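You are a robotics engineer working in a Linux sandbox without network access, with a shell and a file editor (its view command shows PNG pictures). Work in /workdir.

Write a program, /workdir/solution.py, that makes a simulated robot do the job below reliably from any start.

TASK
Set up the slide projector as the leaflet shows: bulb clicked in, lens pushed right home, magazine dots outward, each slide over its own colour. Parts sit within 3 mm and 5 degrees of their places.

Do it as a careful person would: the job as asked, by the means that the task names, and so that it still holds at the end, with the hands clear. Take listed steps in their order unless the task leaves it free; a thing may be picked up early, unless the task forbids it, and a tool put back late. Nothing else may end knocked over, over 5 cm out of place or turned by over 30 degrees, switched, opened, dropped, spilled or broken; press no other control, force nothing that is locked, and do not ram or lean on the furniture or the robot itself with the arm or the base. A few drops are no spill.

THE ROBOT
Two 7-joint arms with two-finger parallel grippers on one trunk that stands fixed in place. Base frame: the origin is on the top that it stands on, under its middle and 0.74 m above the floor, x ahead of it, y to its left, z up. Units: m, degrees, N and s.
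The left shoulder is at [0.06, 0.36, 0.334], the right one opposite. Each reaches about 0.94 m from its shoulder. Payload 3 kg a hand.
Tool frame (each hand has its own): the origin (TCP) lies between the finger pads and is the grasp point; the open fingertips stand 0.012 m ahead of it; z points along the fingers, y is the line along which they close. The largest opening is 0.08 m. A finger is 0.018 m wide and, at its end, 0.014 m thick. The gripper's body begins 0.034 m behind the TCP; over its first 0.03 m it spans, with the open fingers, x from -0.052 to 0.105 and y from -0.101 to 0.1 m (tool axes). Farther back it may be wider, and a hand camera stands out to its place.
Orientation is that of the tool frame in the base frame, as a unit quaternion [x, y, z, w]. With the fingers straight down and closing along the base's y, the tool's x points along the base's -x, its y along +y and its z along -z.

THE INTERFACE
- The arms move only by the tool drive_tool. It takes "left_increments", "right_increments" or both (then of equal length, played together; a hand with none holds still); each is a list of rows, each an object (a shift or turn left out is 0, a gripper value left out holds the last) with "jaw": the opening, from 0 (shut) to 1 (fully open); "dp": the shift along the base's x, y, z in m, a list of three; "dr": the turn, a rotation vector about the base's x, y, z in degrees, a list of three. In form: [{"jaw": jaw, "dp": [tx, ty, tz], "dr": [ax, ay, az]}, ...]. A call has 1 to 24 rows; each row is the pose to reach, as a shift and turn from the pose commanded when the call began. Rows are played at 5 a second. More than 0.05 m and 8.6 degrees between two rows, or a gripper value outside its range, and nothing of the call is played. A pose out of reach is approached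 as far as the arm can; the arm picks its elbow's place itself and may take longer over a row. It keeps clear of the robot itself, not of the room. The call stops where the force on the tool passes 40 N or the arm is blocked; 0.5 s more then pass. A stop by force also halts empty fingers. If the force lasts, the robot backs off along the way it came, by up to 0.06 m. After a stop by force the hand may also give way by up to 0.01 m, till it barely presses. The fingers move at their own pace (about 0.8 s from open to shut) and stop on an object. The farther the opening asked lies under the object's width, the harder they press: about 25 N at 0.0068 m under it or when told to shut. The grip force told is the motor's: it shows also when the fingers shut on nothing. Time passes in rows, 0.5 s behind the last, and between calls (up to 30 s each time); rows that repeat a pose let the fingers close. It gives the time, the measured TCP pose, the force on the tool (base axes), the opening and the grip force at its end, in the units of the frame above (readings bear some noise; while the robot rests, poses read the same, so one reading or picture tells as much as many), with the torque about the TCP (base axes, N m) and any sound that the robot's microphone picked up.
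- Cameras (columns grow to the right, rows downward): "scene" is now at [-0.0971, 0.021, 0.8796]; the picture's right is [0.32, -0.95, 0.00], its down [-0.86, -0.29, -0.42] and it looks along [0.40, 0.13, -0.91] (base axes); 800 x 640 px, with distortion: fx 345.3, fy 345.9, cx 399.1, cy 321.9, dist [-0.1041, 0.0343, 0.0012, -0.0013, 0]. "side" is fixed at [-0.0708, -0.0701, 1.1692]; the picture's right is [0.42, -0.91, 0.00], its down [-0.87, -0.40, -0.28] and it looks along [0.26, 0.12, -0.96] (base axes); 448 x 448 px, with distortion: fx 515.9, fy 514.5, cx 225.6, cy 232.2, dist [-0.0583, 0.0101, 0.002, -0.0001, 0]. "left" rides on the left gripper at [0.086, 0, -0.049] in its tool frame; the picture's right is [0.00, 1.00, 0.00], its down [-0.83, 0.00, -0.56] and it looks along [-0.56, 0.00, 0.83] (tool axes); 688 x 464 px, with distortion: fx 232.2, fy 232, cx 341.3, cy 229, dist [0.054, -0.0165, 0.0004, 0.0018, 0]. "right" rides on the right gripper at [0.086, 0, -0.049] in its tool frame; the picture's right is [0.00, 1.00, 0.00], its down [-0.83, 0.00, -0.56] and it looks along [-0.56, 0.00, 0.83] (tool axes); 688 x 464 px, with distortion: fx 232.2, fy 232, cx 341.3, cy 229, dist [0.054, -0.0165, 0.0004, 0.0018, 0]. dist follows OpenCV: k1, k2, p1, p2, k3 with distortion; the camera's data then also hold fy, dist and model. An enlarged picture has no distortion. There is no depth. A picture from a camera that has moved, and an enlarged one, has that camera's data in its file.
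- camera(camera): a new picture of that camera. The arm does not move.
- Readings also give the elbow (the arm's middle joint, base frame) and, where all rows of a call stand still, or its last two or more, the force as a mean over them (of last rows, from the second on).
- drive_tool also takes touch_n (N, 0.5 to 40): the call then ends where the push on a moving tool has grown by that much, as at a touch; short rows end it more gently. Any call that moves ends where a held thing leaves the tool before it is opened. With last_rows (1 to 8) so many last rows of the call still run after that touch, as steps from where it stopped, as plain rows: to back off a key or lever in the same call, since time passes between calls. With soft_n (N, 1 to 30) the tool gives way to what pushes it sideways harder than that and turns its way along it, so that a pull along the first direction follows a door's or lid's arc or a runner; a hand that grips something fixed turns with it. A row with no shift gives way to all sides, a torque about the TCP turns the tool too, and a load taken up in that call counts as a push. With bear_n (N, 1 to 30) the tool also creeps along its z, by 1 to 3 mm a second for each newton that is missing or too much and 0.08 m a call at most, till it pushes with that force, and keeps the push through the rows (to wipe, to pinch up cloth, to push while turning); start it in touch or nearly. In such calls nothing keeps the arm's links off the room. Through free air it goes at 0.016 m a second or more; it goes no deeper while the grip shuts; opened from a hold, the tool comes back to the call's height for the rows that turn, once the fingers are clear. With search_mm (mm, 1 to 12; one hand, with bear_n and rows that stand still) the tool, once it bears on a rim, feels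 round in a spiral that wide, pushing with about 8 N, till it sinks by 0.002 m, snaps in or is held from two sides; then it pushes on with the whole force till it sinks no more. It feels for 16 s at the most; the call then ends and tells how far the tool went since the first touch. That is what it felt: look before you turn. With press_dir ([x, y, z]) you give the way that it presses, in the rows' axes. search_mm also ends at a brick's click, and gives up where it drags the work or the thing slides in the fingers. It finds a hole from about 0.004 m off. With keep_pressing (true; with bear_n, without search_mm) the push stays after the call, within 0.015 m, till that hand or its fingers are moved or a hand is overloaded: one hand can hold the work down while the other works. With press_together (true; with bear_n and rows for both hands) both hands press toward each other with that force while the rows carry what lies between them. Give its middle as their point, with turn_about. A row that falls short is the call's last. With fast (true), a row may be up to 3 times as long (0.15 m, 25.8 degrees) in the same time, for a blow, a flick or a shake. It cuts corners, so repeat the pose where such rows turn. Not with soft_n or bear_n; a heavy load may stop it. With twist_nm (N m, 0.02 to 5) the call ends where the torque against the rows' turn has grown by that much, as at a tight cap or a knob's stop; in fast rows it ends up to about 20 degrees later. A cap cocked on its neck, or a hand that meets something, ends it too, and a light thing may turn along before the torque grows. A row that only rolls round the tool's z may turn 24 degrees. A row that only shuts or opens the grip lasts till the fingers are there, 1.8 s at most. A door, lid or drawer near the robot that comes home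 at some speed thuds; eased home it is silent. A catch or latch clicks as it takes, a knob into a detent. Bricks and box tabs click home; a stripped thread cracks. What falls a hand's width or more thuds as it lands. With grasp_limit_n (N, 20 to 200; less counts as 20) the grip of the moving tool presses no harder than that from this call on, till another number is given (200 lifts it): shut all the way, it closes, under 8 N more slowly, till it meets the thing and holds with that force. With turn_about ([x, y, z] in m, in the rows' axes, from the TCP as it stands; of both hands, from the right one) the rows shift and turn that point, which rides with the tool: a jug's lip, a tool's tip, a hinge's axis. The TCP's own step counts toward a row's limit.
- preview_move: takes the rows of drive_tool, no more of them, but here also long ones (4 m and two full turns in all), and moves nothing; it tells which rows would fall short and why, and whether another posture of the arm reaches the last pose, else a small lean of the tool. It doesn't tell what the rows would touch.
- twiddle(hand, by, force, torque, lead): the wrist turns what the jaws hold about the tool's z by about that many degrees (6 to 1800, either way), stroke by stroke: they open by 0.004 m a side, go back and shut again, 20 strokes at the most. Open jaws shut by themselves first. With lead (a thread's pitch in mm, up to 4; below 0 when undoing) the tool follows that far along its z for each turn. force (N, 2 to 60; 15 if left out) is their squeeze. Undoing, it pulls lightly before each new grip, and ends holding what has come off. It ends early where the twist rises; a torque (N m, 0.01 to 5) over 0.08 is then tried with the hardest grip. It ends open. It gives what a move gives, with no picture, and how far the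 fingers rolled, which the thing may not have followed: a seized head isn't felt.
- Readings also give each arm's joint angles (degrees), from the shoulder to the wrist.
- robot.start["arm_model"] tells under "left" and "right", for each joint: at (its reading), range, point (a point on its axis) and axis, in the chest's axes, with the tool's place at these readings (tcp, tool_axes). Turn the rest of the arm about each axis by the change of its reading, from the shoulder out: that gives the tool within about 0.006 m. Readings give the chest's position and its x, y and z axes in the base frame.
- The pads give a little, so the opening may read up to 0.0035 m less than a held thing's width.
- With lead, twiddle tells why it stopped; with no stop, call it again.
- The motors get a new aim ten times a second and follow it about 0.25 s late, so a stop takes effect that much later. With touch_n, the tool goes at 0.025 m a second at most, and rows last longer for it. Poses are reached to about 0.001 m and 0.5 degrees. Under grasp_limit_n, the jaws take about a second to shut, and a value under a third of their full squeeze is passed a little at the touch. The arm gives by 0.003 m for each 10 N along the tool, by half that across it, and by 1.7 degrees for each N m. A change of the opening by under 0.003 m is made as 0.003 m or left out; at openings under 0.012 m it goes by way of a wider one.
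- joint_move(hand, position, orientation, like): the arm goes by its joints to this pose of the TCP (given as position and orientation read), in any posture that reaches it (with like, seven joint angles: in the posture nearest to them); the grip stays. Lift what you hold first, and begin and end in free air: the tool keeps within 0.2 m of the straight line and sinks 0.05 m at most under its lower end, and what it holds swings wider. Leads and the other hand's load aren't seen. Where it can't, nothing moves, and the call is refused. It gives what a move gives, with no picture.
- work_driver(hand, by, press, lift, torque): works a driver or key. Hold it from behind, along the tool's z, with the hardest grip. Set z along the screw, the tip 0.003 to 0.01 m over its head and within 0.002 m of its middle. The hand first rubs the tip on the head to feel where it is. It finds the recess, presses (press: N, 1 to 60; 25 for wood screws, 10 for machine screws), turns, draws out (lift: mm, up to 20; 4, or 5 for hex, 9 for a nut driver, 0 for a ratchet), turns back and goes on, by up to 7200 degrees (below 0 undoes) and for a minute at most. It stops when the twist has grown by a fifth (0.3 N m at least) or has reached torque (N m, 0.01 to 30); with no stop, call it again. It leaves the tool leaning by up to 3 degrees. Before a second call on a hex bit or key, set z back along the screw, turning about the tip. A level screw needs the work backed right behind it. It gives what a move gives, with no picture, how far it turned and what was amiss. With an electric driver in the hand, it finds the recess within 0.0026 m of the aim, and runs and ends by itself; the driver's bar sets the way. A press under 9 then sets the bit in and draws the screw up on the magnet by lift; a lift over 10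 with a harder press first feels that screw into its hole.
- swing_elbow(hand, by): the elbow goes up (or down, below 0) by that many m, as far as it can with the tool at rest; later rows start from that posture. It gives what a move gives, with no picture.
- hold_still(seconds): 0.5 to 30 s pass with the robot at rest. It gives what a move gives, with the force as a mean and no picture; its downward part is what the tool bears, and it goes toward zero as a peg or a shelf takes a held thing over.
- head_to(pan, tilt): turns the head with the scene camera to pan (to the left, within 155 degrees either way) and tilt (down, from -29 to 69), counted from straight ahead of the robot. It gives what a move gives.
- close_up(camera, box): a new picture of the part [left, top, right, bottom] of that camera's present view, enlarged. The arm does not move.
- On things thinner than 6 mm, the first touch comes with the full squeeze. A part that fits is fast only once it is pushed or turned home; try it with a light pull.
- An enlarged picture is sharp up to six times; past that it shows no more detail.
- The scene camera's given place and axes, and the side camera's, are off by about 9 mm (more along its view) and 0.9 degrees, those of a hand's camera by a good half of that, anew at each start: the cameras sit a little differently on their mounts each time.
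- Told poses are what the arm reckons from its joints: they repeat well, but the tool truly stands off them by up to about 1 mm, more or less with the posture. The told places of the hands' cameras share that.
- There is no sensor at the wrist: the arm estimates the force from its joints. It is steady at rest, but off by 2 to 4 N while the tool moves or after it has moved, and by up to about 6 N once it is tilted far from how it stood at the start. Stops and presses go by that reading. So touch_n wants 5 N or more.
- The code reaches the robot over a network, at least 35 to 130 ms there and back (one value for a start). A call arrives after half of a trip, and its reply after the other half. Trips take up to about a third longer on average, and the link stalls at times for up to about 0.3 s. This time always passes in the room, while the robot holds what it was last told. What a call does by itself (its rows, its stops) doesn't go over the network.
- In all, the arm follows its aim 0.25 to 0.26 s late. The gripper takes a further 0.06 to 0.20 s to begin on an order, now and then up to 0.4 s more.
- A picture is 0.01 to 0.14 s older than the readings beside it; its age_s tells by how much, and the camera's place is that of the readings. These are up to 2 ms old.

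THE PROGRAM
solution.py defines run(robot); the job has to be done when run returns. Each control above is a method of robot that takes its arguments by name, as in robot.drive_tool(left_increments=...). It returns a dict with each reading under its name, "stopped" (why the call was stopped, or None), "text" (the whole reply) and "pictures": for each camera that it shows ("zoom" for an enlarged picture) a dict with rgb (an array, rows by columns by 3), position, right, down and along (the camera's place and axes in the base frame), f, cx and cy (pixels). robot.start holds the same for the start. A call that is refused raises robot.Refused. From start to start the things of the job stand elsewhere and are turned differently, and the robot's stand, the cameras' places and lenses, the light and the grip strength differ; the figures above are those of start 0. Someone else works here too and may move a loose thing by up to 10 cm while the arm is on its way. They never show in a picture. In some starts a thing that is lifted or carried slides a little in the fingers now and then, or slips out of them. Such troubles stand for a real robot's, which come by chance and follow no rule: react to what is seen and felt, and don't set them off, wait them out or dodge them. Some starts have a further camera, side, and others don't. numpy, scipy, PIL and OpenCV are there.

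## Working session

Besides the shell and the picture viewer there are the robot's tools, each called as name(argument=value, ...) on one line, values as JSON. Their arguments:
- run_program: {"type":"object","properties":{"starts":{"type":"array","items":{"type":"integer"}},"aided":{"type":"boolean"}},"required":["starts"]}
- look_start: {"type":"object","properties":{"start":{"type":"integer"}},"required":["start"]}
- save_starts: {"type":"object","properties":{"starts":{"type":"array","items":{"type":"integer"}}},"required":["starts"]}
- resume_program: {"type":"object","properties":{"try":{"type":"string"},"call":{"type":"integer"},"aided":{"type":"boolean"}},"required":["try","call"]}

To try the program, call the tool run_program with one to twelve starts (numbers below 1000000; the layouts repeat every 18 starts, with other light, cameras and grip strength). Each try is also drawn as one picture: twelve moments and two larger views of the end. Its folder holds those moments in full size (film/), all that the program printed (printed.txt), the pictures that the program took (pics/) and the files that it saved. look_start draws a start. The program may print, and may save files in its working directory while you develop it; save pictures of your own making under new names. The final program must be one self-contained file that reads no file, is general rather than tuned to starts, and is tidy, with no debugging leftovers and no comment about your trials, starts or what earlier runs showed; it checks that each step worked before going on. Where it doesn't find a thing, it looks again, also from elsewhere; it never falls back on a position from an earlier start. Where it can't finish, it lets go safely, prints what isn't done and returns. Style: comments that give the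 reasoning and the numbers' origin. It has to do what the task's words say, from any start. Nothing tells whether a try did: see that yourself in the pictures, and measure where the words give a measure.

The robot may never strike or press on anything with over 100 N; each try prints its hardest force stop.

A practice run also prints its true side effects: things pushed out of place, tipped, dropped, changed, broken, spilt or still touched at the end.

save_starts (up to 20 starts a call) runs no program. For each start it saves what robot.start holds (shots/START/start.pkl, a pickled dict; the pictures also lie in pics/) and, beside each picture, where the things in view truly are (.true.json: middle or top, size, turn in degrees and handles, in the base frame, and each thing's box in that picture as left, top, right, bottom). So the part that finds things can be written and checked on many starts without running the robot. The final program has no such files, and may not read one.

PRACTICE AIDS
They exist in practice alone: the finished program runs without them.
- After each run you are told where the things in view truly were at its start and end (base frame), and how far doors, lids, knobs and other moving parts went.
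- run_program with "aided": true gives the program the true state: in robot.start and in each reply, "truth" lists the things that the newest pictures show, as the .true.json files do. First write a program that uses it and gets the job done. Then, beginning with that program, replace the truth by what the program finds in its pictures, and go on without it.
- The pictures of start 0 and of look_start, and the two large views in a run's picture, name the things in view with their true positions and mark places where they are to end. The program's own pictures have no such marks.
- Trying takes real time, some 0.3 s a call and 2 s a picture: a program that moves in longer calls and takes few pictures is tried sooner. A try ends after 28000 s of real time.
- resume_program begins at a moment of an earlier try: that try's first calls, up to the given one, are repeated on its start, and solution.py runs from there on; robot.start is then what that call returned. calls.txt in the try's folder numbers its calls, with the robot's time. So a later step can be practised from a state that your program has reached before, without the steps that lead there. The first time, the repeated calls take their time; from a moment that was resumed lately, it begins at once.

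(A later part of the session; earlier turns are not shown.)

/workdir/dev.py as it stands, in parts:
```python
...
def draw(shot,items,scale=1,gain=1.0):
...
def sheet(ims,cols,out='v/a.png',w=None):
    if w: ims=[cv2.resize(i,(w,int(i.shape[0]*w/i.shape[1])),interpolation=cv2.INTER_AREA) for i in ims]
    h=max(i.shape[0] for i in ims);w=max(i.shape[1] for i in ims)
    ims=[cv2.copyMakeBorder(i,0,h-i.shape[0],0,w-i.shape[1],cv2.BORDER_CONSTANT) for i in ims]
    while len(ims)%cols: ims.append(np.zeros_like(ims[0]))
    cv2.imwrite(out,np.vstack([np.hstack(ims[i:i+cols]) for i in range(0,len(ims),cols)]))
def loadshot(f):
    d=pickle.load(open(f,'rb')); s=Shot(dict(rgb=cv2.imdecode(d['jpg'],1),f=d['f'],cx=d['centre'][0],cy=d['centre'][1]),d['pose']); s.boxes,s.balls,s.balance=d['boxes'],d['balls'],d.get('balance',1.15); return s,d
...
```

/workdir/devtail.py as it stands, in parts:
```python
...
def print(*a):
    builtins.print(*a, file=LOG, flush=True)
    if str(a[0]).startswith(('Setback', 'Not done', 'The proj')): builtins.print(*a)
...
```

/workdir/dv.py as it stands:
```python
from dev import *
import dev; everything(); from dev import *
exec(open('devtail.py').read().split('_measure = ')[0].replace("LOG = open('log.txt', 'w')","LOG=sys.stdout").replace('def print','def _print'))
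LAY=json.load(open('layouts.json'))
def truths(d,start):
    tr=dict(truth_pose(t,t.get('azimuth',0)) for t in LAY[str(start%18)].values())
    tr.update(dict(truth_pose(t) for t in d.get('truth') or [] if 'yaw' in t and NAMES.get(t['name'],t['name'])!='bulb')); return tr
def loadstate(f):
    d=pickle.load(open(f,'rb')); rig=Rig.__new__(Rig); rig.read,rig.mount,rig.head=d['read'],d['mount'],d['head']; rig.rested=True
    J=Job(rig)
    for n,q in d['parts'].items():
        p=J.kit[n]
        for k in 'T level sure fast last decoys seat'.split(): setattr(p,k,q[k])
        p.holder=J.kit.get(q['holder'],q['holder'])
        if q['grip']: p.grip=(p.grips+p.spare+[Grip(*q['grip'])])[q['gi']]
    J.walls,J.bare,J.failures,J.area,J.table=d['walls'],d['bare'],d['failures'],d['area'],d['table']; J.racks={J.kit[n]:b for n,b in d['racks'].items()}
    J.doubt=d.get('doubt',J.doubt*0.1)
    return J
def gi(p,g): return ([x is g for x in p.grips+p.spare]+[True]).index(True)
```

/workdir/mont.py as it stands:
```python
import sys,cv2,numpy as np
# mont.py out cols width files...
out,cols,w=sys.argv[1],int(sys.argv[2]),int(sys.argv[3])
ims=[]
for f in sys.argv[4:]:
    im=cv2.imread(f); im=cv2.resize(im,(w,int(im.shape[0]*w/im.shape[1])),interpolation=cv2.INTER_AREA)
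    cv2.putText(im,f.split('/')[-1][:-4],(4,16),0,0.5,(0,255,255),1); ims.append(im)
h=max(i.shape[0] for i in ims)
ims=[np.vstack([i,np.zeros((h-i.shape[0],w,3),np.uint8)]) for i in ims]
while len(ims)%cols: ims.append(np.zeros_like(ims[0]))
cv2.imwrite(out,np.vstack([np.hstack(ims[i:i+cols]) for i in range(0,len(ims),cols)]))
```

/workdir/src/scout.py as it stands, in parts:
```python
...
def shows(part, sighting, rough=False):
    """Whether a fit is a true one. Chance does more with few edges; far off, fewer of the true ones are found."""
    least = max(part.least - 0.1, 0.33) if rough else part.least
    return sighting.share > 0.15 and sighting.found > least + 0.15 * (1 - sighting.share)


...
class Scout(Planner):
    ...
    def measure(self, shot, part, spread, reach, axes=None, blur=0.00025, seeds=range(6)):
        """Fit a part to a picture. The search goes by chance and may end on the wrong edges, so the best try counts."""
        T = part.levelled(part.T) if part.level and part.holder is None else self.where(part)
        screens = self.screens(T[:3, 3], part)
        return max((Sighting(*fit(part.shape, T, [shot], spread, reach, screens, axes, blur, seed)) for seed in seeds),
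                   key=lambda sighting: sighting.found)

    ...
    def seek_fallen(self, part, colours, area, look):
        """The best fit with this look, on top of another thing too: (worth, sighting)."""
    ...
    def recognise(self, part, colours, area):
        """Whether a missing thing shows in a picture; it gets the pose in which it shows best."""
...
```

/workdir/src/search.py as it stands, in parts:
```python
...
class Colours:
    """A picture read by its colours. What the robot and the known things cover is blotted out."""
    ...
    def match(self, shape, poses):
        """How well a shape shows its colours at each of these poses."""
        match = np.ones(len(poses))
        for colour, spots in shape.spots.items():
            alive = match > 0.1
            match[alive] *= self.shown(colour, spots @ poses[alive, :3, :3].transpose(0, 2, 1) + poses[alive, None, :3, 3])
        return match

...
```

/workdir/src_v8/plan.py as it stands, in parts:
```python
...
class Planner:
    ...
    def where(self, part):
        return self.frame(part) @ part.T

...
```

```bash
cd /workdir && grep -n "DROP\|Setback\|tilts\|pick\b\|grasp\|TRULY" runs/081_start816/log.txt | cut -c1-190 | head -60; ls runs/081_start816/s*.pkl; grep -n "tilts\|lens climb12\|DROP" runs/081_start817/log.txt | head -22 | cut -c1-200; ls runs/079_start731/*.pkl | head -30 | xargs -n1 basename | tr '\n' ' '
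```

```text
7:   tilts [('lamp house cover', 0, [373, 80, 48]), ('projection lens', 0, [500, -444, 23]), ('slide magazine', 0, [448, -571, 14])]
11:   plan_pick -> cover 2.06 left grip w14 c0.0 visit 1.2 [ 58.  -5. -16. 153.  -3.  32. -54.]
13:   grasp -> width 13.8
27:   plan_pick -> lens 4.32 right grip w46 c0.0 visit 1.0 [ -1.  10.  -7. 146.   3.  27.  78.]
30:   grasp -> width 44.9
33:  DROP lens [ 466. -608.  316.]
34:      ! TRULY MOVED magazine [-3.  2.  0.] between 110.2 111.9 drive_tool
37:Setback: dropped on purpose.
47:   tilts [('lamp house cover', 0, [354, -165, 98]), ('projection lens', 67, [613, -1039, -717]), ('slide magazine', 0, [445, -569, 14])]
53:Setback: the lens isn't where it was.
77:   tilts [('lamp house cover', 0, [354, -165, 98]), ('projection lens', 67, [613, -1039, -717]), ('slide magazine', 0, [445, -569, 14])]
82:   plan_pick -> lens 7.14 right grip w46 c0.1 visit 4.0 [  3.   6. -22. 151. -40.  23. -41.]
85:   plan_pick -> lens 6.36 right grip w46 c0.1 visit 2.7 [ 36.  13. -55. 145.  10.  32. -88.]
90:Setback: the lens isn't where it was.
122:   tilts [('lamp house cover', 0, [354, -165, 98]), ('projection lens', 67, [613, -1039, -717]), ('slide magazine', 0, [445, -569, 14])]
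123:Setback: the lens isn't to be seen.
156:   tilts [('lamp house cover', 0, [354, -165, 98]), ('projection lens', 67, [613, -1039, -717]), ('slide magazine', 0, [445, -569, 14])]
157:Setback: the lens isn't to be seen.
169:   tilts [('lamp house cover', 0, [354, -165, 98]), ('projection lens', 67, [613, -1039, -717]), ('slide magazine', 0, [445, -569, 14])]
177:Setback: the lens isn't where it was.
187:   tilts [('lamp house cover', 0, [354, -165, 98]), ('projection lens', 67, [613, -1039, -717]), ('slide magazine', 0, [445, -569, 14])]
195:   plan_pick -> lens 5.47 right grip w46 c0.1 visit 2.3 [ -4.  14.  -7. 133. -28.  56. -51.]
199:Setback: the lens isn't where it was.
233:   tilts [('lamp house cover', 0, [354, -165, 98]), ('projection lens', 67, [613, -1039, -717]), ('slide magazine', 0, [445, -569, 14])]
236:Setback: the lens isn't where it was.
270:   tilts [('lamp house cover', 0, [354, -165, 98]), ('projection lens', 67, [613, -1039, -717]), ('slide magazine', 0, [445, -569, 14])]
271:Setback: the lens isn't to be seen.
286:   tilts [('lamp house cover', 0, [354, -165, 98]), ('projection lens', 67, [613, -1039, -717]), ('slide magazine', 0, [445, -569, 14])]
291:   plan_pick -> lens inf None None None
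293:   plan_pick -> lens 5.56 right grip w46 c0.1 visit 2.3 [ 44.  25. -61. 147.  18.  28. -92.]
294:   plan_pick -> magazine 2.28 right grip w58 c0.0 visit 2.3 [ -7.  10. -24. 149.  10.  23.  81.]
295:   plan_pick -> magazine 2.28 right grip w58 c0.0 visit 2.3 [ -7.  10. -24. 149.  10.  23.  81.]
303:   grasp -> width 58.0
306:  DROP magazine [ 506. -551.  155.]
307:Setback: dropped on purpose.
338:   tilts [('lamp house cover', 0, [354, -165, 98]), ('projection lens', 67, [613, -1039, -717]), ('slide magazine', 0, [496, -516, 14])]
339:Setback: the lens isn't to be seen.
349:   tilts [('lamp house cover', 0, [354, -165, 98]), ('projection lens', 67, [613, -1039, -717]), ('slide magazine', 0, [496, -516, 14])]
360:   plan_pick -> lens 5.36 right grip w46 c0.1 visit 1.2 [ 27.  24. -40. 125.   5.  54. -89.]
365:Setback: the lens isn't where it was.
runs/081_start816/s013.pkl
runs/081_start816/s021.pkl
runs/081_start816/s040.pkl
runs/081_start816/s056.pkl
runs/081_start816/s073.pkl
runs/081_start816/s084.pkl
runs/081_start816/s096.pkl
runs/081_start816/s114.pkl
runs/081_start816/s131.pkl
runs/081_start816/s148.pkl
runs/081_start816/s162.pkl
runs/081_start816/s177.pkl
11:   tilts [('lamp house cover', 0, [445, 424, 48]), ('projection lens', 0, [328, -139, 30]), ('slide magazine', 0, [326, -308, 14])]
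36:  DROP lens [375. -24. 160.]
42:    f015_lens climb12 w0.001 found 0.39 share 0.18 moved [-3.7  2.2 51.1] [-0.7  0.1 58.2] vs truth [-138.9  154.5   38.1]
43:    f016_lens climb12 w0.054 found 0.75 share 1.00 moved [13.8 -4.6 13.2] [-52.7 -75.7  37.1] vs truth [ 0.2 -0.8  0.2]
45:   tilts [('lamp house cover', 0, [201, 155, 98]), ('projection lens', 90, [387, -25, 36]), ('slide magazine', 0, [326, -308, 14])]
57:  DROP lens [391. -35. 194.]
64:    f023_lens climb12 w0.060 found 0.69 share 1.00 moved [ 0.5 -0.4 -0.3] [-0.2  0.   0. ] vs truth [ 0.1 -1.3 -0.3]
66:   tilts [('lamp house cover', 0, [201, 155, 98]), ('projection lens', 90, [385, -26, 36]), ('slide magazine', 0, [326, -308, 14])]
77:  DROP lens [389. -36. 192.]
83:    f029_lens climb12 w0.013 found 0.33 share 0.59 moved [ 14.6 -13.9 -16.5] [-101.7   21.7  -65.4] vs truth [ -62.6 -270.3  -22.5]
85:    f030_lens climb12 w0.011 found 0.34 share 1.00 moved [ 2.6 10.3 12.3] [ 78.8 -46.5  27.9] vs truth [-17.5  -5.   -6.7]
87:    f031_lens climb12 w0.004 found 0.59 share 0.27 moved [-17.1  13.9  27.6] [ -18.2   13.3 -133.5] vs truth [-154.9  171.    58.6]
89:    f032_lens climb12 w0.012 found 0.75 share 0.11 moved [-260.8  182.    63.1] [-44.7 -83.5  54.1] vs truth [-271.2  183.4   44.1]
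92:    f034_lens climb12 w0.003 found 0.41 share 0.77 moved [ 3.1 -0.5 30. ] [  5.5   3.6 -14.9] vs truth [-4.7 -0.5 11. ]
93:    f035_lens climb12 w0.015 found 0.40 share 0.22 moved [20.1  9.5 -1.9] [ -1.6   1.5 -74.6] vs truth [-101.5 -278.4   -7.9]
96:    f036_lens climb12 w0.002 found 0.84 share 0.08 moved [-21.2  19.6  12.2] [-63.9  75.1 -69.5] vs truth [-190.8  210.8   -6.8]
98:    f037_lens climb12 w0.002 found 0.31 share 0.77 moved [ 7.9 -1.1 -1.1] [-2.9 -4.6  7.6] vs truth [  1.2  -9.5 -20.1]
104:    f039_lens climb12 w0.004 found 0.34 share 0.92 moved [9.2 0.4 2.9] [ -4.5 -14.6  -4.9] vs truth [ -4.   12.  -16.1]
105:    f040_lens climb12 w0.023 found 0.40 share 0.66 moved [-1.2  8.8 14.8] [96.8  1.9 58.7] vs truth [ -63.1 -253.9   -4.2]
107:    f041_lens climb12 w0.001 found 0.32 share 0.23 moved [ 39.1  79.6 -91. ] [  8.7 103.   27. ] vs truth [-73.  168.3 -19. ]
108:    f042_lens climb12 w0.014 found 0.32 share 1.00 moved [ 8.6 -5.5 11.9] [-52.1 -70.6 -28.9] vs truth [-8.9 -6.9 -7.1]
110:    f043_lens climb12 w0.006 found 0.38 share 1.00 moved [ 36.7 -13.3  -0.3] [  4.7   6.5 131.9] vs truth [-139.9  224.   121.7]
f001_lens.pkl f002_lens.pkl f003_lens.pkl f004_lamp_block.pkl f005_lens.pkl f006_lens.pkl f007_projector.pkl f008_projector.pkl f009_lens.pkl f010_lens.pkl f011_lens.pkl f012_lens.pkl f013_projector.pkl f014_lens.pkl f015_projector.pkl f016_projector.pkl f017_lens.pkl o000.pkl o017.pkl 
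```

```bash
cd /workdir && sed -n '44,53p;77,90p;286,303p' runs/081_start816/log.txt | cut -c1-170; R=runs/081_start816; python3 mont.py v/a.png 4 420 $(grep -h "lens refine" $R/log.txt | awk '$4>0.45{print "'$R'/"$1".jpg"}' | head -12)
```

```text
    f016_lens climb12 w0.006 found 0.50 share 0.93 moved [ 6.4 16.7  6.2] [-61.5 -95.7 136.1] vs truth [-168.4  483.   759.2]
    f017_lens climb12 w0.021 found 0.39 share 0.59 moved [-30.8 -62.4   0.7] [   1.6   -2.8 -150.6] vs truth [-178.8  438.5  740.7]
   survey -> leaflet [ 612 -172   -1] d2; projector [ 309 -216    0] d1; magazine [ 446 -569    0] d2; lens [ 445 -556   42] d915; red slide [ 268 -517   29] d4; blue sli
   tilts [('lamp house cover', 0, [354, -165, 98]), ('projection lens', 67, [613, -1039, -717]), ('slide magazine', 0, [445, -569, 14])]
  inspect lens t 138 real 195
    f018_lens refine found 0.41 share 0.90 moved [-0.9  1.6  7.3] [-3.8  3.5  3.9] vs truth [-169.3  484.6  766.5]
    f019_lens climb4 w0.428 found 0.43 share 0.93 moved [-0.6  1.4  3.1] [-0.7 -1.5  0.4] vs truth [-169.9  486.   769.6]
    f020_lens climb12 w0.004 found 0.43 share 1.00 moved [ 8.5 28.3 22.9] [-0.1 14.8  3.9] vs truth [-167.4  484.1  762.9]
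    f021_lens climb12 w0.022 found 0.30 share 0.83 moved [-13.6 -27.3  16.6] [-42.5 -99.2 -99.5] vs truth [-181.2  458.2  756.6]
Setback: the lens isn't where it was.
   tilts [('lamp house cover', 0, [354, -165, 98]), ('projection lens', 67, [613, -1039, -717]), ('slide magazine', 0, [445, -569, 14])]
  inspect lens t 221 real 385
    f033_lens refine found 0.54 share 1.00 moved [ 0.9 -1.5  1.3] [ 4.6 -2.7 -0.4] vs truth [-160.5  488.9  756.3]
    f034_lens climb4 w0.543 found 0.54 share 1.00 moved [-1.1  0.6 -0. ] [ 0.9  1.6 -0. ] vs truth [-161.6  489.5  756.2]
== install lens t 228 real 392
   plan_pick -> lens 7.14 right grip w46 c0.1 visit 4.0 [  3.   6. -22. 151. -40.  23. -41.]
    f035_lens refine found 0.48 share 0.96 moved [-1.  -2.5  0.5] [ 8.2 -4.8 -0. ] vs truth [-161.5  486.3  756.8]
    f036_lens climb4 w0.487 found 0.49 share 0.96 moved [ 0.  0. -0.] [ 0. -0.  0.] vs truth [-161.5  486.3  756.7]
   plan_pick -> lens 6.36 right grip w46 c0.1 visit 2.7 [ 36.  13. -55. 145.  10.  32. -88.]
    f037_lens refine found 0.31 share 1.00 moved [-0.1 -5.9 -0.6] [ 0.7 -0.1 -1.8] vs truth [-161.7  480.5  756.2]
    f038_lens climb4 w0.325 found 0.33 share 1.00 moved [ 1.  -0.9 -0.6] [-0.  -0.9  2.1] vs truth [-160.7  479.5  755.6]
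    f039_lens climb12 w0.004 found 0.48 share 0.85 moved [29.4 44.1  9.6] [ 11.8 -13.2  -0.3] vs truth [-162.1  481.5  749.6]
    f040_lens climb12 w0.030 found 0.40 share 1.00 moved [-6.3 38.1  4. ] [  2.4  -1.7 -83.7] vs truth [-174.6  471.3  744. ]
Setback: the lens isn't where it was.
   tilts [('lamp house cover', 0, [354, -165, 98]), ('projection lens', 67, [613, -1039, -717]), ('slide magazine', 0, [445, -569, 14])]
  inspect lens t 808 real 1193
    f139_lens refine found 0.56 share 0.67 moved [-1.2  1.1 -5.8] [ 0.7 -0.4 -0.1] vs truth [-186.9  453.2  733.1]
    f140_lens climb4 w0.589 found 0.59 share 0.59 moved [ 1.1 -0.7 -3.4] [-1.8 -2.6  0.1] vs truth [-185.9  452.5  729.8]
== install lens t 812 real 1197
   plan_pick -> lens inf None None None
  clear_way lens t 812 real 1197
   plan_pick -> lens 5.56 right grip w46 c0.1 visit 2.3 [ 44.  25. -61. 147.  18.  28. -92.]
   plan_pick -> magazine 2.28 right grip w58 c0.0 visit 2.3 [ -7.  10. -24. 149.  10.  23.  81.]
   plan_pick -> magazine 2.28 right grip w58 c0.0 visit 2.3 [ -7.  10. -24. 149.  10.  23.  81.]
    f141_magazine refine found 0.86 share 0.76 moved [-1.2  0.6  0.8] [ 0.1 -0.1  0.6] vs truth [0.3 0.2 0.4]
    f142_magazine climb0 w0.738 found 0.74 share 0.54 moved [-0.1 -0.1 -0.3] [-0.1  0.1  0. ] vs truth [22.4 38.1  0.2]
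    f143_magazine climb0 w0.745 found 0.74 share 0.65 moved [-0.1 -0.1 -0.2] [-0.1  0.1  0. ] vs truth [11.3 19.1  0.2]
    f144_magazine climb0 w0.551 found 0.55 share 0.76 moved [-0.1 -0.1 -0.2] [-0.1  0.1  0. ] vs truth [-10.9 -18.9   0.2]
    f145_magazine climb0 w0.388 found 0.39 share 0.73 moved [-0.1 -0.2 -0.2] [-0.1  0.1  0.1] vs truth [-22.  -38.1   0.1]
    f146_lens refine found 0.32 share 0.38 moved [3.6 5.6 1.2] [-2.5  1.5  0.6] vs truth [-183.4  458.8  734.3]
    f147_lens climb4 w0.421 found 0.42 share 0.44 moved [-0.9 -0.  -0.6] [ 0.5  1.8 -0.2] vs truth [-184.2  458.8  733.8]
   grasp -> width 58.0
```

View /workdir/v/a.png

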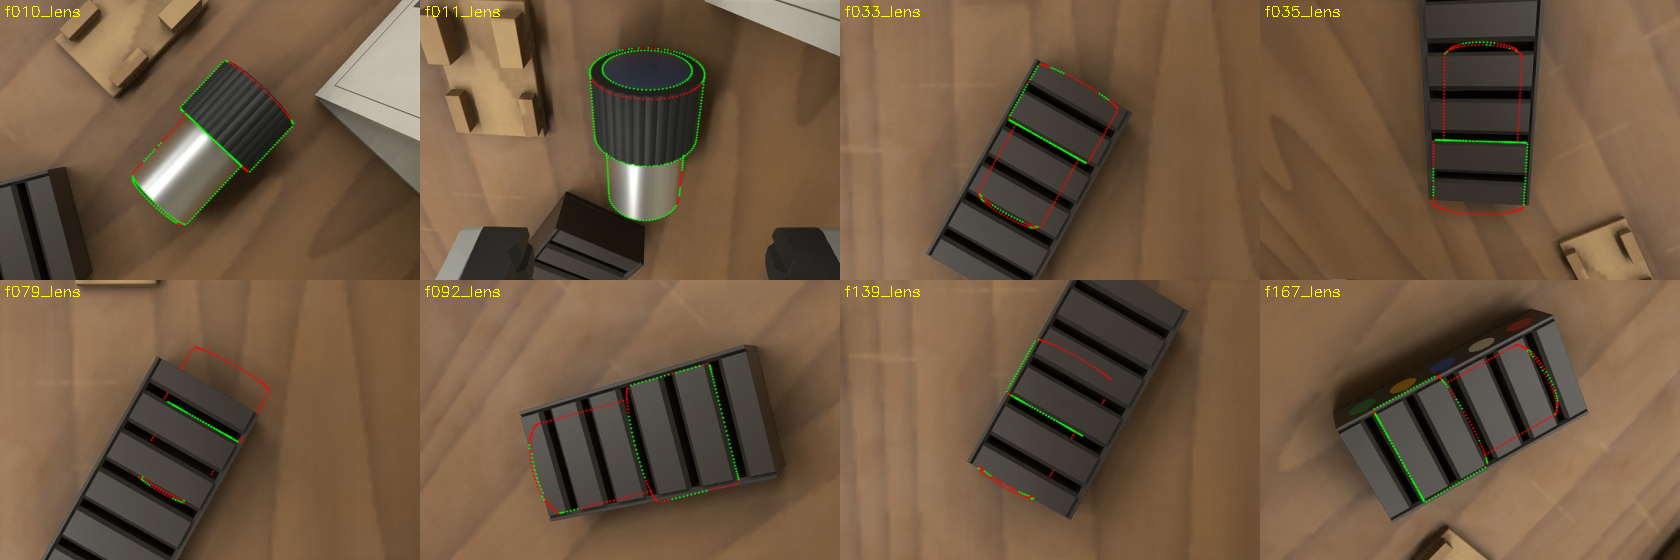

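```bash
cd /workdir && cat > t106.py <<'E'
from dv import *
import glob
k=int(sys.argv[1])
def go(run,st,f,truth=None):
    J=loadstate(f'runs/{run}/{st}.pkl'); p=J.kit['lens']
    if p.T is not None: p.last=J.where(p)
    p.T=None; p.holder=None; p.decoys=[]
    s,d=loadshot(f'runs/{run}/{f}.pkl'); t=time.time()
    ok=J.recognise(p,Colours(s),J.area)
    print(run,f,ok, '' if not ok else ((p.T[:3,3]*1000-(truth or 0)).round(),'tilt',int(np.degrees(np.arccos(p.T[2,2]))), 'found %.2f'%J.measure(s,p,[1e-5]*3+[.01]*3,0.001,blur=0.0005,seeds=[0]).found),'%.0fs'%(time.time()-t),flush=True)
if k==0:
    for f in ('o014','f016_lens','f017_lens'): go('081_start817','s014',f,[387,-25,36])
    for f in ('o022','f023_lens','f024_lens'): go('081_start817','s022',f,[385,-26,36])
fs=[l.split()[0] for l in open('runs/081_start816/log.txt') if 'lens climb12' in l]
fs=[f for f in fs if int(f[1:4])<135][k::5]
for f in fs: go('081_start816','s056',f)
E
export OMP_NUM_THREADS=1; (python3 t106.py 0 > o1.txt 2>&1 &) ; python3 t106.py 1 > o2.txt 2>&1; sleep 50; cat o1.txt o2.txt
```

```text
081_start817 o014 True (array([ 2.,  1., -2.]), 'tilt', 179, 'found 0.69') 9s
081_start817 f016_lens True (array([ 0., -1., -1.]), 'tilt', 179, 'found 0.72') 8s
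081_start817 f017_lens True (array([25.,  0., 47.]), 'tilt', 83, 'found 0.56') 4s
081_start817 o022 True (array([ 1., -0., -0.]), 'tilt', 179, 'found 0.68') 9s
081_start817 f023_lens True (array([ 0., -1., -0.]), 'tilt', 179, 'found 0.68') 6s
081_start817 f024_lens True (array([ 0., -1.,  1.]), 'tilt', 179, 'found 0.81') 5s
081_start816 f014_lens False  9s
081_start816 f021_lens False  1s
081_start816 f026_lens False  4s
081_start816 f031_lens False  5s
081_start816 f042_lens False  0s
081_start816 f047_lens False  1s
081_start816 f052_lens False  6s
081_start816 f057_lens False  9s
081_start816 f062_lens False  2s
081_start816 f067_lens False  7s
081_start816 f072_lens False  5s
081_start816 f077_lens False  5s
081_start816 f087_lens False  9s
081_start816 f098_lens False  9s
081_start816 f103_lens False  1s
081_start816 f108_lens False  0s
081_start816 f113_lens False  4s
081_start816 f119_lens False  1s
081_start816 f124_lens False  4s
081_start816 f129_lens False  5s
081_start816 f134_lens False  2s
081_start816 f015_lens False  9s
081_start816 f022_lens False  8s
081_start816 f027_lens False  4s
081_start816 f032_lens False  5s
081_start816 f043_lens False  0s
081_start816 f048_lens True (array([ 348., -259.,   80.]), 'tilt', 85, 'found 0.56') 7s
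081_start816 f053_lens False  1s
081_start816 f058_lens True (array([ 523., -231.,   43.]), 'tilt', 98, 'found 0.61') 4s
081_start816 f063_lens False  2s
081_start816 f068_lens False  7s
081_start816 f073_lens False  6s
081_start816 f078_lens False  5s
081_start816 f088_lens False  0s
081_start816 f099_lens False  1s
081_start816 f104_lens False  1s
081_start816 f109_lens False  0s
081_start816 f115_lens False  10s
081_start816 f120_lens False  2s
081_start816 f125_lens False  4s
081_start816 f130_lens False  5s
```

```bash
cd /workdir && cat > t107.py <<'E'
from dv import *
ims=[]
for run,st,f in (('081_start817','s014','f017_lens'),('081_start816','s056','f048_lens'),('081_start816','s056','f058_lens')):
    J=loadstate(f'runs/{run}/{st}.pkl'); p=J.kit['lens']
    if p.T is not None: p.last=J.where(p)
    p.T=None; p.holder=None; p.decoys=[]
    s,d=loadshot(f'runs/{run}/{f}.pkl'); c=Colours(s)
    for look in p.looks:
        v,b=J.seek_fallen(p,c,J.area,look)
        if v: print(f,look.foils,'%.3f found %.2f share %.2f'%(v,b.found,b.share),(b.T[:3,3]*1000).round(),c.match(look.shape,b.T[None]),shows(p,b))
    p.T=None
    J.recognise(p,c,J.area); ims.append(draw(s,[(p.shape,p.T)]))
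sheet(ims,3,w=600)
E
OMP_NUM_THREADS=1 python3 t107.py
```

```text
f017_lens ['magazine'] 0.020 found 0.56 share 0.88 [412. -25.  83.] [0.401] True
f017_lens ['leaflet', 'projector', 'magazine'] 0.010 found 0.86 share 1.00 [387. -26.  36.] [0.213] True
f048_lens ['leaflet', 'magazine'] 0.001 found 0.38 share 0.40 [ 357. -287.   39.] [0.201] False
f048_lens ['magazine'] 0.006 found 0.32 share 0.51 [ 541. -318.   44.] [0.4] False
f048_lens ['leaflet', 'projector', 'magazine'] 0.006 found 0.56 share 0.60 [ 348. -259.   80.] [0.233] True
f058_lens ['leaflet', 'magazine'] 0.001 found 0.81 share 0.10 [ 379. -287.   27.] [0.204] False
f058_lens ['magazine'] 0.014 found 0.61 share 0.67 [ 523. -231.   43.] [0.335] True
f058_lens ['leaflet', 'projector', 'magazine'] 0.001 found 0.29 share 0.85 [ 375. -303.   85.] [0.241] False
```

View /workdir/v/a.png

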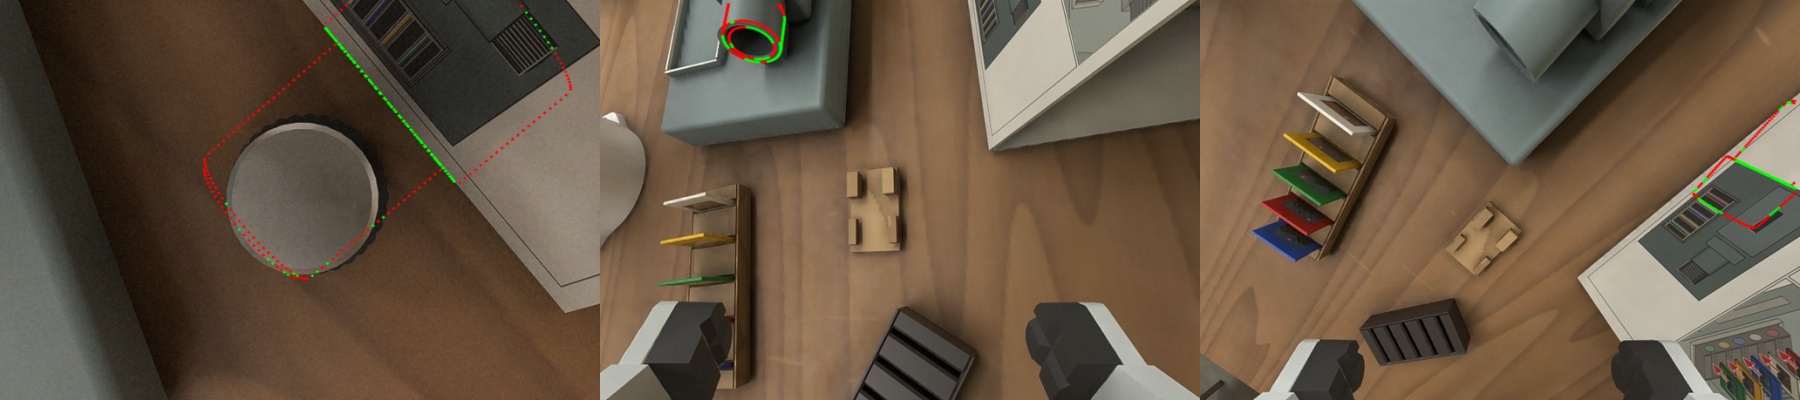

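```bash
cd /workdir && cat src/edges.py
```

```text
# ---------------------------------------------------------------- fitting a part's edges to pictures
class Shape:
    """A part as the camera sees it: points on its edges, and convex solids that hide what lies behind.

    Each point has the edge's direction, the normals of the two faces that meet there, a radius if the edge
    is rounded, and a tone. A rounded edge, and a cylinder's flank, show only as an outline. The tone says
    how the part differs from whatever lies beyond its outline (see Shot.channels); 0 stands for unknown.
    Its spots are points that show a colour from whichever side. All sizes are given in mm.
    """

    def __init__(self, spacing=2.0):
        self.spacing, self.rows, self.solids, self.spots, self.key = spacing, [], [], {}, None

    def paint(self, colour, *limits):
        """Spots all through a box; "not red" marks where the red has to end. The first box is what to look for."""
        ranges = [np.linspace(a, b, min(int(abs(b - a) / 6) + 1, 5)) for a, b in zip(limits[::2], limits[1::2])]
        spots = np.array(list(itertools.product(*ranges))) / 1000
        self.spots[colour] = np.vstack([self.spots.get(colour, spots[:0]), spots])
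        self.key = self.key or (colour, spots.mean(0))

    def edge(self, points, along, normal1, normal2, radius=0.0, tone=(0, 0, 0), outline=False, printed=False):
        points = np.atleast_2d(points) / 1000
        for side in (1, -1) if radius else (0,):
            columns = [along, normal1, normal2, tone, [radius / 1000, side, outline, printed]]
            self.rows.append(np.hstack([points] + [np.broadcast_to(c, (len(points), np.shape(c)[-1])) for c in columns]))

    def line(self, a, b, *args, **kwargs):
        a, b = np.array(a, float), np.array(b, float)
        n = max(1, int(round(np.linalg.norm(b - a) / self.spacing)))
        self.edge(a + (np.arange(n)[:, None] + 0.5) / n * (b - a), unit(b - a), *args, **kwargs)

    def solid(self, corners):
        planes = ConvexHull(np.array(corners, float) / 1000).equations
        self.solids.append(np.unique(planes.round(7), axis=0))

    def block(self, x0, x1, y0, y1, z0, z1, radius=0.0, edges=True, **kwargs):
        low, high = np.minimum([x0, y0, z0], [x1, y1, z1]), np.maximum([x0, y0, z0], [x1, y1, z1])
        middle, half = (low + high) / 2, (high - low) / 2 - radius
        self.solid([middle + s * (half + radius * axis) for s in SIGNS for axis in np.eye(3)])
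        for i, j, k in ((0, 1, 2), (1, 2, 0), (2, 0, 1)) if edges else ():
            for s in SIGNS[SIGNS[:, i] < 0]:
                n1, n2 = np.eye(3)[j] * s[j], np.eye(3)[k] * s[k]
                a = middle + s * half
                self.line(a, a + 2 * half * np.eye(3)[i], n1, n2, radius, **kwargs)

    def bar(self, section, start, end, axes, ends=True, **kwargs):
        """A convex section (a, b) drawn out from start to end; axes names the axes of a, b and the length."""
        A = np.eye(3)[["xyz".index(c) for c in axes]]
        section = np.array(section, float)
        self.solid([np.append(p, c) @ A for p in section for c in (start, end)])
        sides = np.roll(section, -1, 0) - section
        normals = unit(sides[:, ::-1] * [1, -1])
        normals *= np.sign((normals * (section - section.mean(0))).sum(1))[:, None]
        normals = np.column_stack([normals, np.zeros(len(section))]) @ A
        for i, p in enumerate(section):
            self.line(np.append(p, start) @ A, np.append(p, end) @ A, normals[i - 1], normals[i], **kwargs)
            for c, way in ((start, np.sign(start - end)), (end, np.sign(end - start))) if ends else ():
                self.line(np.append(p, c) @ A, np.append(p + sides[i], c) @ A, normals[i], way * A[2], **kwargs)

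    def ring(self, centre, axis, r, at, normal1, normal2, radius=0.0, **kwargs):
        """A circular edge about an axis; the normals are (outward, along the axis)."""
        u, v, w = np.roll(np.eye(3), -"xyz".index(axis) - 1, 0)
        angle = np.linspace(0, 2 * np.pi, max(8, int(2 * np.pi * r / self.spacing)), endpoint=False)[:, None]
        out = np.cos(angle) * u + np.sin(angle) * v
        n1, n2 = (unit(n[0] * out + n[1] * w) for n in (normal1, normal2))
        self.edge(centre + at * w + r * out, np.cross(w, out), n1, n2, radius, **kwargs)
        return centre + at * w + r * out

    def drum(self, centre, axis, r, start, end, rims=(True, True), flanks=True, hides=True, **kwargs):
        u, v, w = np.roll(np.eye(3), -"xyz".index(axis) - 1, 0)
        centre = np.array(centre, float)
        if hides:
            self.solid([centre + c * w + r * (np.cos(a) * u + np.sin(a) * v)
                        for a in np.arange(16) * np.pi / 8 for c in (start, end)])
        if flanks:
            self.line(centre + start * w, centre + end * w, [0, 0, 0], [0, 0, 0], r, **kwargs)
        for shown, at, way in zip(rims, (start, end), (-1, 1)):
            if shown:
                self.ring(centre, axis, r, at, (1, 0), (0, way), **kwargs)

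    def seen_from(self, eye):
        """Edge points as seen from eye, their directions, outward normals and tones, and which of them show."""
        rows = np.vstack(self.rows)
        points, along, n1, n2, tone = (rows[:, i:i + 3] for i in range(0, 15, 3))
        radius, side, outline, printed = rows[:, 15:].T
        view = eye - points
        across = view - (view * along).sum(1)[:, None] * along
        distance = np.maximum(np.linalg.norm(across, axis=1), 1e-6)
        across /= distance[:, None]
        lean = np.minimum(radius / distance, 1)[:, None]
        out = lean * across + np.sqrt(1 - lean ** 2) * side[:, None] * np.cross(along, across)
        front1, front2 = (n1 * view).sum(1) > 0, (n2 * view).sum(1) > 0
        rounded = radius > 0
        shows = np.where(rounded, ((out * n1).sum(1) >= 0) & ((out * n2).sum(1) >= 0),
                         np.where(outline > 0, front1 != front2, front1 | front2))
        shows &= distance > 0.25 * np.linalg.norm(view, axis=1)  # an edge seen end-on tells nothing
        shows &= (printed == 0) | ((n1 * unit(view)).sum(1) > 0.3)  # nor does print on a face seen edge-on
        points = points + radius[:, None] * out
        shows[shows] = ~hidden(points[shows], eye, self.solids)
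        tone = tone * (rounded | (front1 != front2))[:, None]
        return points, along, np.where(rounded[:, None], out, n1 + n2), tone, shows


def hidden(points, eye, solids, skin=0.0003):
    """Which points have a convex solid between them and the eye; a solid's skin doesn't hide."""
    out = np.zeros(len(points), bool)
    for planes in solids:
        here = points @ planes[:, :3].T + planes[:, 3] + skin
        there = planes[:, :3] @ eye + planes[:, 3] + skin
        with np.errstate(divide="ignore", invalid="ignore"):
            cross = here / (here - there)
        enter = np.where(here > 0, np.where(there > 0, 2, cross), 0).max(1)
        leave = np.where((there > 0) & (here <= 0), cross, 1).min(1)
        out |= enter < leave
    return out


def box_solids(boxes):
    """Boxes as convex solids."""
    return [np.column_stack([n, -n @ T[:3, 3] - np.tile(half, 2)])
            for T, half in boxes for n in [np.vstack([T[:3, :3].T, -T[:3, :3].T])]]


def told_pose(picture):
    return squared(pose(picture["position"], np.array([picture["right"], picture["down"], picture["along"]]).T))


class Shot:
    """An enlarged picture (these have no distortion) and where it was taken from."""

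    def __init__(self, picture, T, balance=1.0):
        self.pose, self.balance = T, balance  # the latter undoes the camera's colour cast
        self.rgb = np.asarray(picture["rgb"])
        self.f, self.centre = picture["f"], np.array([picture["cx"], picture["cy"]])
        self.size = np.array(self.rgb.shape[1::-1])
        self.boxes, self.balls = [], np.zeros((0, 4))  # the robot's own parts, which may be in the way
        r, g, b = np.moveaxis(np.log(cv2.GaussianBlur(self.rgb.astype(np.float32), (0, 0), 0.8) + 30), -1, 0)
        # Brightness, warmth and greenness. Shade changes only the first, so the two others weigh more.
        self.channels = np.dstack([(r + g + b) / 3, (r - b) * 1.2, (g - (r + b) / 2) * 1.5])

    @property
    def eye(self):
        return self.pose[:3, 3]

    def project(self, points):
        local = ((points - self.eye).reshape(-1, 3) @ self.pose[:3, :3]).reshape(np.shape(points))
        return local[..., :2] / np.maximum(local[..., 2:], 1e-4) * self.f + self.centre

    def rays(self, pixels):
        xy = (np.asarray(pixels, float) - self.centre) / self.f
        return np.concatenate([xy, np.ones_like(xy[..., :1])], -1) @ self.pose[:3, :3].T

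    def on_level(self, pixels, z):
        """Where the pixels' rays meet the level z."""
        rays = self.rays(pixels)
        return self.eye + rays * ((z - self.eye[2]) / np.minimum(rays[..., 2], -1e-3))[..., None]

    def sees(self, points, screens=(), border=4):
        pixels = self.project(points)
        ok = ((pixels > border) & (pixels < self.size - 1 - border)).all(1)
        ok[ok] = ~hidden(points[ok], self.eye, box_solids(self.boxes) + list(screens))
        if len(self.balls):
            way = points - self.eye
            to_ball = self.balls[:, :3] - self.eye
            s = np.clip(way @ to_ball.T / (way ** 2).sum(1)[:, None], 0, 1)
            miss = np.linalg.norm(s[..., None] * way[:, None] - to_ball, axis=-1)
            ok &= (miss > self.balls[:, 3]).all(1)
        return ok

    def sample(self, image, pixels):
        flat = pixels.reshape(-1, pixels.shape[-2], 2).astype(np.float32)
        values = cv2.remap(image, flat[..., 0], flat[..., 1], cv2.INTER_LINEAR, borderMode=cv2.BORDER_REPLICATE)
        return values.reshape(pixels.shape[:-1] + image.shape[2:])


class Marks:
    """For each visible edge point of a posed shape: the picture's best edges across it, within `reach` (m)."""

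    def __init__(self, shape, T, shot, reach, screens=(), most=900):
        points, along, outward, tone, shows = shape.seen_from(apply(inv(T), shot.eye))
        self.expected = shows.sum()
        shows[shows] = shot.sees(apply(T, points[shows]), screens)
        self.index = np.nonzero(shows)[0]
        if len(self.index) > most:
            self.index = self.index[np.linspace(0, len(self.index) - 1, most).astype(int)]
        self.shot, self.points, self.share = shot, points[self.index], shows.sum() / max(self.expected, 1)
        along, outward, tone = along[self.index], outward[self.index], tone[self.index]
        self.pixels = shot.project(apply(T, self.points))
        if not len(self.index):
            return
        tangent = unit(shot.project(apply(T, self.points + 1e-4 * along)) - self.pixels + 1e-12)
        self.normal = tangent[:, ::-1] * [1, -1]
        beyond = shot.project(apply(T, self.points + 1e-4 * outward)) - self.pixels
        self.normal *= np.where((beyond * self.normal).sum(1) < 0, -1, 1)[:, None]
        self.scale = shot.f / np.median(apply(inv(shot.pose) @ T, self.points)[:, 2])  # pixels for a metre
        n = int(np.ceil(max(reach * self.scale, 3))) + 2
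        across = self.pixels[:, None] + np.arange(-n, n + 1)[:, None] * self.normal[:, None]
        profile = np.mean([shot.sample(shot.channels, across + s * tangent[:, None]) for s in range(-4, 5, 2)], 0)
        step = profile[:, :-2] - profile[:, 2:]
        slope = np.linalg.norm(step, axis=-1)
        left, middle, right = slope[:, :-2], slope[:, 1:-1], slope[:, 2:]
        # Any clear edge counts about the same; a step of 0.06 (a few grey levels) counts half.
        strength = np.where((middle > left) & (middle >= right), middle ** 2 / (middle ** 2 + 0.06 ** 2), 0)
        strength *= np.where((step[:, 1:-1] * tone[:, None]).sum(-1) < 0, 0.1, 1)
        offset = np.arange(-n + 2, n - 1) + 0.5 * (left - right) / np.minimum(left - 2 * middle + right, -1e-9)
        best = np.argsort(-strength, 1)[:, :6]
        self.strength = np.take_along_axis(strength, best, 1)
        self.offset = np.where(self.strength > 0, np.take_along_axis(offset, best, 1), 1e3)

    def shifts(self, T):
        """How far each point moves across its edge, in pixels, if the part stands at T."""
        return ((self.shot.project(apply(T, self.points)) - self.pixels) * self.normal).sum(1)

    def slopes(self, T, axes):
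        """The points' shifts for each metre along, and radian about, these axes (a pose in the shape's frame)."""
        return np.stack([self.shifts(T @ axes @ twist(d * 1e-6) @ inv(axes)) * 1e6 for d in np.eye(6)], 1)

    def width(self, blur):
        return max(blur * self.scale, 0.8)

    def agreement(self, shifts, blur):
        """For each point and edge, 0 to 1: how well that edge of the picture lies within about `blur` (m) of it."""
        return self.strength / (1 + ((self.offset - shifts[:, None]) / self.width(blur)) ** 2) ** 2

    def scores(self, moves, slopes, blur):
        """The summed agreement for many moves at once, from some 200 of the points."""
        every = len(self.index) // 200 + 1
        shifts = np.float32(moves @ slopes[::every].T / self.width(blur))
        best = np.zeros_like(shifts)
        for strength, offset in zip(np.float32(self.strength[::every].T), np.float32(self.offset[::every].T / self.width(blur))):
            np.maximum(best, strength / np.square(1 + np.square(offset - shifts)), out=best)
        return best.mean(1) * len(self.index)


def fit(shape, T, shots, spread, reach, screens=(), axes=None, blur=0.00025, seed=0):
    """Move a shape until its edges lie on the pictures' edges.

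    spread is how far the true pose may be from T, in m and degrees, along and about the given axes (a pose;
    the base's axes through the shape's origin if left out); reach is how far the edges are sought. Gives the
    pose, the share of the visible edge points that found an edge there, and the share that was in view.
    """
    spread = np.append(spread[:3], np.radians(spread[3:])) + 1e-7
    prior = pose(T[:3, 3]) if axes is None else axes
    axes = inv(T) @ prior
    rng = np.random.default_rng(seed)

    def departure(T):
        D = inv(prior) @ T @ axes
        return np.append(D[:3, 3], Rotation.from_matrix(D[:3, :3]).as_rotvec())

    for stage in range(4):
        marks = [m for m in (Marks(shape, T, s, reach, screens) for s in shots) if len(m.index) >= 8]
        if not marks:
            return T, 0.0, 0.0
        slopes = [m.slopes(T, axes) for m in marks]
        count = sum(len(m.index) for m in marks)
        move, start = np.zeros(6), departure(T)
        if stage == 0 and reach > 0.001:
            # Parallel edges make false fits, so try many poses at once and close in on the best few.
            leverage = np.sqrt(np.mean(np.vstack([(J / m.scale) ** 2 for J, m in zip(slopes, marks)]), 0))
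            step, kept = np.minimum(spread, 0.4 * reach / (leverage + 1e-9)), np.zeros((1, 6))
            for narrow in (1, 0.45, 0.2, 0.1):
                tries = np.vstack([kept, kept[rng.integers(len(kept), size=500)] + rng.normal(size=(500, 6)) * step * narrow])
                score = sum(m.scores(tries, J, max(reach * narrow * 0.25, blur)) for J, m in zip(slopes, marks)) / count
                kept = tries[np.argsort(0.002 * (((tries + start) / spread) ** 2).sum(1) - score)[:12]]
            move = kept[0]
        for width in (2.5, 2, 1.5, 1, 1, 1) if stage < 2 else (1, 1, 1):
            H, g = np.diag(spread ** -2.0), -(move + start) / spread ** 2
            for J, m in zip(slopes, marks):
                shifts = J @ move
                w = m.agreement(shifts, blur * width)
                pull = (w * (m.offset - shifts[:, None])).sum(1) / (w.sum(1) + 1e-9)
                # Neighbouring points err alike, so ten of them count as one measurement.
                w = w.max(1) / m.width(blur) ** 2 * 0.1
                H += (J.T * w) @ J
                g += J.T @ (w * pull)
            move = move + np.linalg.solve(H, g)
        T = squared(T @ axes @ twist(move) @ inv(axes))
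        reach = max(reach / 3, 4 * blur)
    found = sum(m.agreement(J @ move, 2 * blur).max(1).sum() for J, m in zip(slopes, marks)) / count
    return T, found, max(m.share for m in marks)
```

```bash
cd /workdir && grep -n "DROP\|Setback\|tilts\|plan_pick\|grasp\|TRULY\|REFUSED\|force\|edge_out\|drag\|install" runs/081_start815/log.txt | cut -c1-200 | head -90
```

```text
7:   tilts [('lamp house cover', 0, [393, 203, 48]), ('projection lens', 0, [518, -281, 23]), ('slide magazine', 0, [409, -422, 14])]
8:== install cover t 12 real 60
11:   plan_pick -> cover 4.24 right grip w14 c1.1 visit 1.8 [ 47.  22.  10. 121.  51.  24.  87.]
13:   grasp -> width 13.7
16:  DROP cover [214.  47. 248.]
17:      ! TRULY MOVED condenser [-13.  27.   0.] between 51.9 53.3 drive_tool
18:      ! TRULY MOVED heat filter [-9. 25.  0.] between 51.9 53.3 drive_tool
19:      ! TRULY MOVED glass rack [-10.  24.   0.] between 51.9 53.3 drive_tool
20:      ! TRULY MOVED heat filter [-1. -3.  0.] between 53.3 54.7 drive_tool
21:Setback: dropped on purpose.
34:   tilts [('lamp house cover', 151, [296, 221, 46]), ('projection lens', 0, [518, -281, 23]), ('slide magazine', 0, [409, -422, 14])]
40:== install cover t 98 real 189
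41:   plan_pick -> cover 14.2 left grip w3 c5.4 visit 0.8 [ 27.   9.  20. 143. -26.  64. -69.]
46:   grasp -> width 3.0
51:   grasp -> width 13.7
54:  DROP cover [214.   1. 296.]
55:Setback: dropped on purpose.
68:   tilts [('lamp house cover', 53, [93, -43, 84]), ('projection lens', 0, [518, -281, 23]), ('slide magazine', 0, [409, -422, 14])]
76:== install cover t 220 real 392
77:   plan_pick -> cover inf None None None
79:   plan_pick -> cover inf None None None
80:   plan_pick -> cover inf None None None
81:  drag cover t 220 real 393
87:      ! TRULY MOVED cover [-18. -30.   3.] between 246.9 250.0 drive_tool
89:      ! TRULY MOVED cover [-18. -38. -47.] between 250.0 252.0 drive_tool
102:   plan_pick -> cover inf None None None
104:   plan_pick -> cover inf None None None
105:   plan_pick -> cover inf None None None
106:  drag cover t 257 real 480
107:      > REFUSED joint_move joint_move was refused: it found no way there; nothing moved
109:Setback: the left arm didn't get there: row 9 (row 9: the arm would meet the robot's body; short by 0.012 m and 2.0 degrees).
114:   tilts [('lamp house cover', 90, [58, -111, 40]), ('projection lens', 0, [518, -281, 23]), ('slide magazine', 0, [409, -422, 14])]
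115:== install cover t 290 real 527
116:   plan_pick -> cover inf None None None
118:   plan_pick -> cover inf None None None
119:   plan_pick -> cover inf None None None
120:  drag cover t 290 real 527
121:      > REFUSED joint_move joint_move was refused: it found no way there; nothing moved
123:Setback: the left arm didn't get there: row 12 (row 12: the arm would meet the robot's body; short by 0.007 m and 1.0 degrees).
128:   tilts [('lamp house cover', 90, [58, -111, 40]), ('projection lens', 0, [518, -281, 23]), ('slide magazine', 0, [409, -422, 14])]
135:== install cover t 337 real 584
136:   plan_pick -> cover inf None None None
138:   plan_pick -> cover inf None None None
139:   plan_pick -> cover inf None None None
140:  drag cover t 337 real 585
141:      > REFUSED joint_move joint_move was refused: it found no way there; nothing moved
148:      ! TRULY MOVED cover [-19. -12.   0.] between 375.6 377.4 drive_tool
157:   plan_pick -> cover inf None None None
159:   plan_pick -> cover inf None None None
160:   plan_pick -> cover inf None None None
161:  drag cover t 393 real 633
162:      > REFUSED joint_move joint_move was refused: it found no way there; nothing moved
169:      ! TRULY MOVED cover [-5. -5.  0.] between 430.7 432.1 drive_tool
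171:      > drive_tool 432.1 stopped in row 2 (left hand): the force on the tool passed its limit at 40 N (the readings are from after the stop); the commanded pose is now the measured one
178:   plan_pick -> cover 19.4 right grip w50 c3.6 visit 4.8 [124.  17.  19. 151. -42.  73.  -5.]
179:Setback: the right arm finds no way.
184:   tilts [('lamp house cover', 90, [34, -128, 40]), ('projection lens', 0, [518, -281, 23]), ('slide magazine', 0, [409, -422, 14])]
185:== install cover t 461 real 695
186:   plan_pick -> cover 20.8 left grip w50 c3.6 visit 6.3 [153.  47. -36. 107. -22.  72. -41.]
187:Setback: the left arm finds no way.
192:   tilts [('lamp house cover', 90, [34, -128, 40]), ('projection lens', 0, [518, -281, 23]), ('slide magazine', 0, [409, -422, 14])]
199:== install cover t 478 real 720
200:   plan_pick -> cover 23.8 right grip w50 c3.6 visit 9.2 [124.  17.  20. 151. -42.  73.  -5.]
201:Setback: the right arm finds no way.
206:   tilts [('lamp house cover', 90, [34, -128, 40]), ('projection lens', 0, [518, -281, 23]), ('slide magazine', 0, [409, -422, 14])]
213:== install cover t 500 real 740
214:   plan_pick -> cover 25.5 left grip w50 c3.6 visit 10.9 [-10. -61. 126. 109.  -1.  68. -56.]
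215:Setback: the left arm finds no way.
220:   tilts [('lamp house cover', 90, [34, -128, 40]), ('projection lens', 0, [518, -281, 23]), ('slide magazine', 0, [409, -422, 14])]
227:== install cover t 520 real 761
228:   plan_pick -> cover 27.8 right grip w50 c3.6 visit 13.2 [123.  17.  20. 150. -42.  74.  -5.]
229:Setback: the right arm finds no way.
234:   tilts [('lamp house cover', 90, [34, -128, 40]), ('projection lens', 0, [518, -281, 23]), ('slide magazine', 0, [409, -422, 14])]
241:== install cover t 544 real 781
242:   plan_pick -> cover 29.4 left grip w50 c3.6 visit 14.8 [-10. -61. 126. 108.  -1.  68. -56.]
243:Setback: the left arm finds no way.
248:   tilts [('lamp house cover', 90, [34, -128, 40]), ('projection lens', 0, [518, -281, 23]), ('slide magazine', 0, [409, -422, 14])]
255:== install cover t 563 real 802
256:   plan_pick -> cover 31.7 right grip w50 c3.6 visit 17.2 [124.  17.  20. 150. -42.  74.  -5.]
263:   grasp -> width 50.0
266:Setback: the right arm finds no way.
269:      > REFUSED joint_move joint_move was refused: it found no way there; nothing moved
272:   tilts [('lamp house cover', 24, [359, -685, 284]), ('projection lens', 0, [518, -281, 23]), ('slide magazine', 0, [409, -422, 14])]
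273:== install cover t 617 real 855
281:   plan_pick -> cover 5.01 left grip w14 c0.6 visit 1.2 [ 22.   0.   6. 143.   5.  51.  12.]
286:   grasp -> width 13.7
294:   push_home -> True off [ 0.4 -0.2 -0.8] force [-0.8, 0.7, -0.9]
297:== install lens t 690 real 901
300:   plan_pick -> lens 3.39 right grip w46 c0.1 visit 1.7 [ 17.  14.   2. 140. -45.  33.  -3.]
302:   grasp -> width 45.1
```

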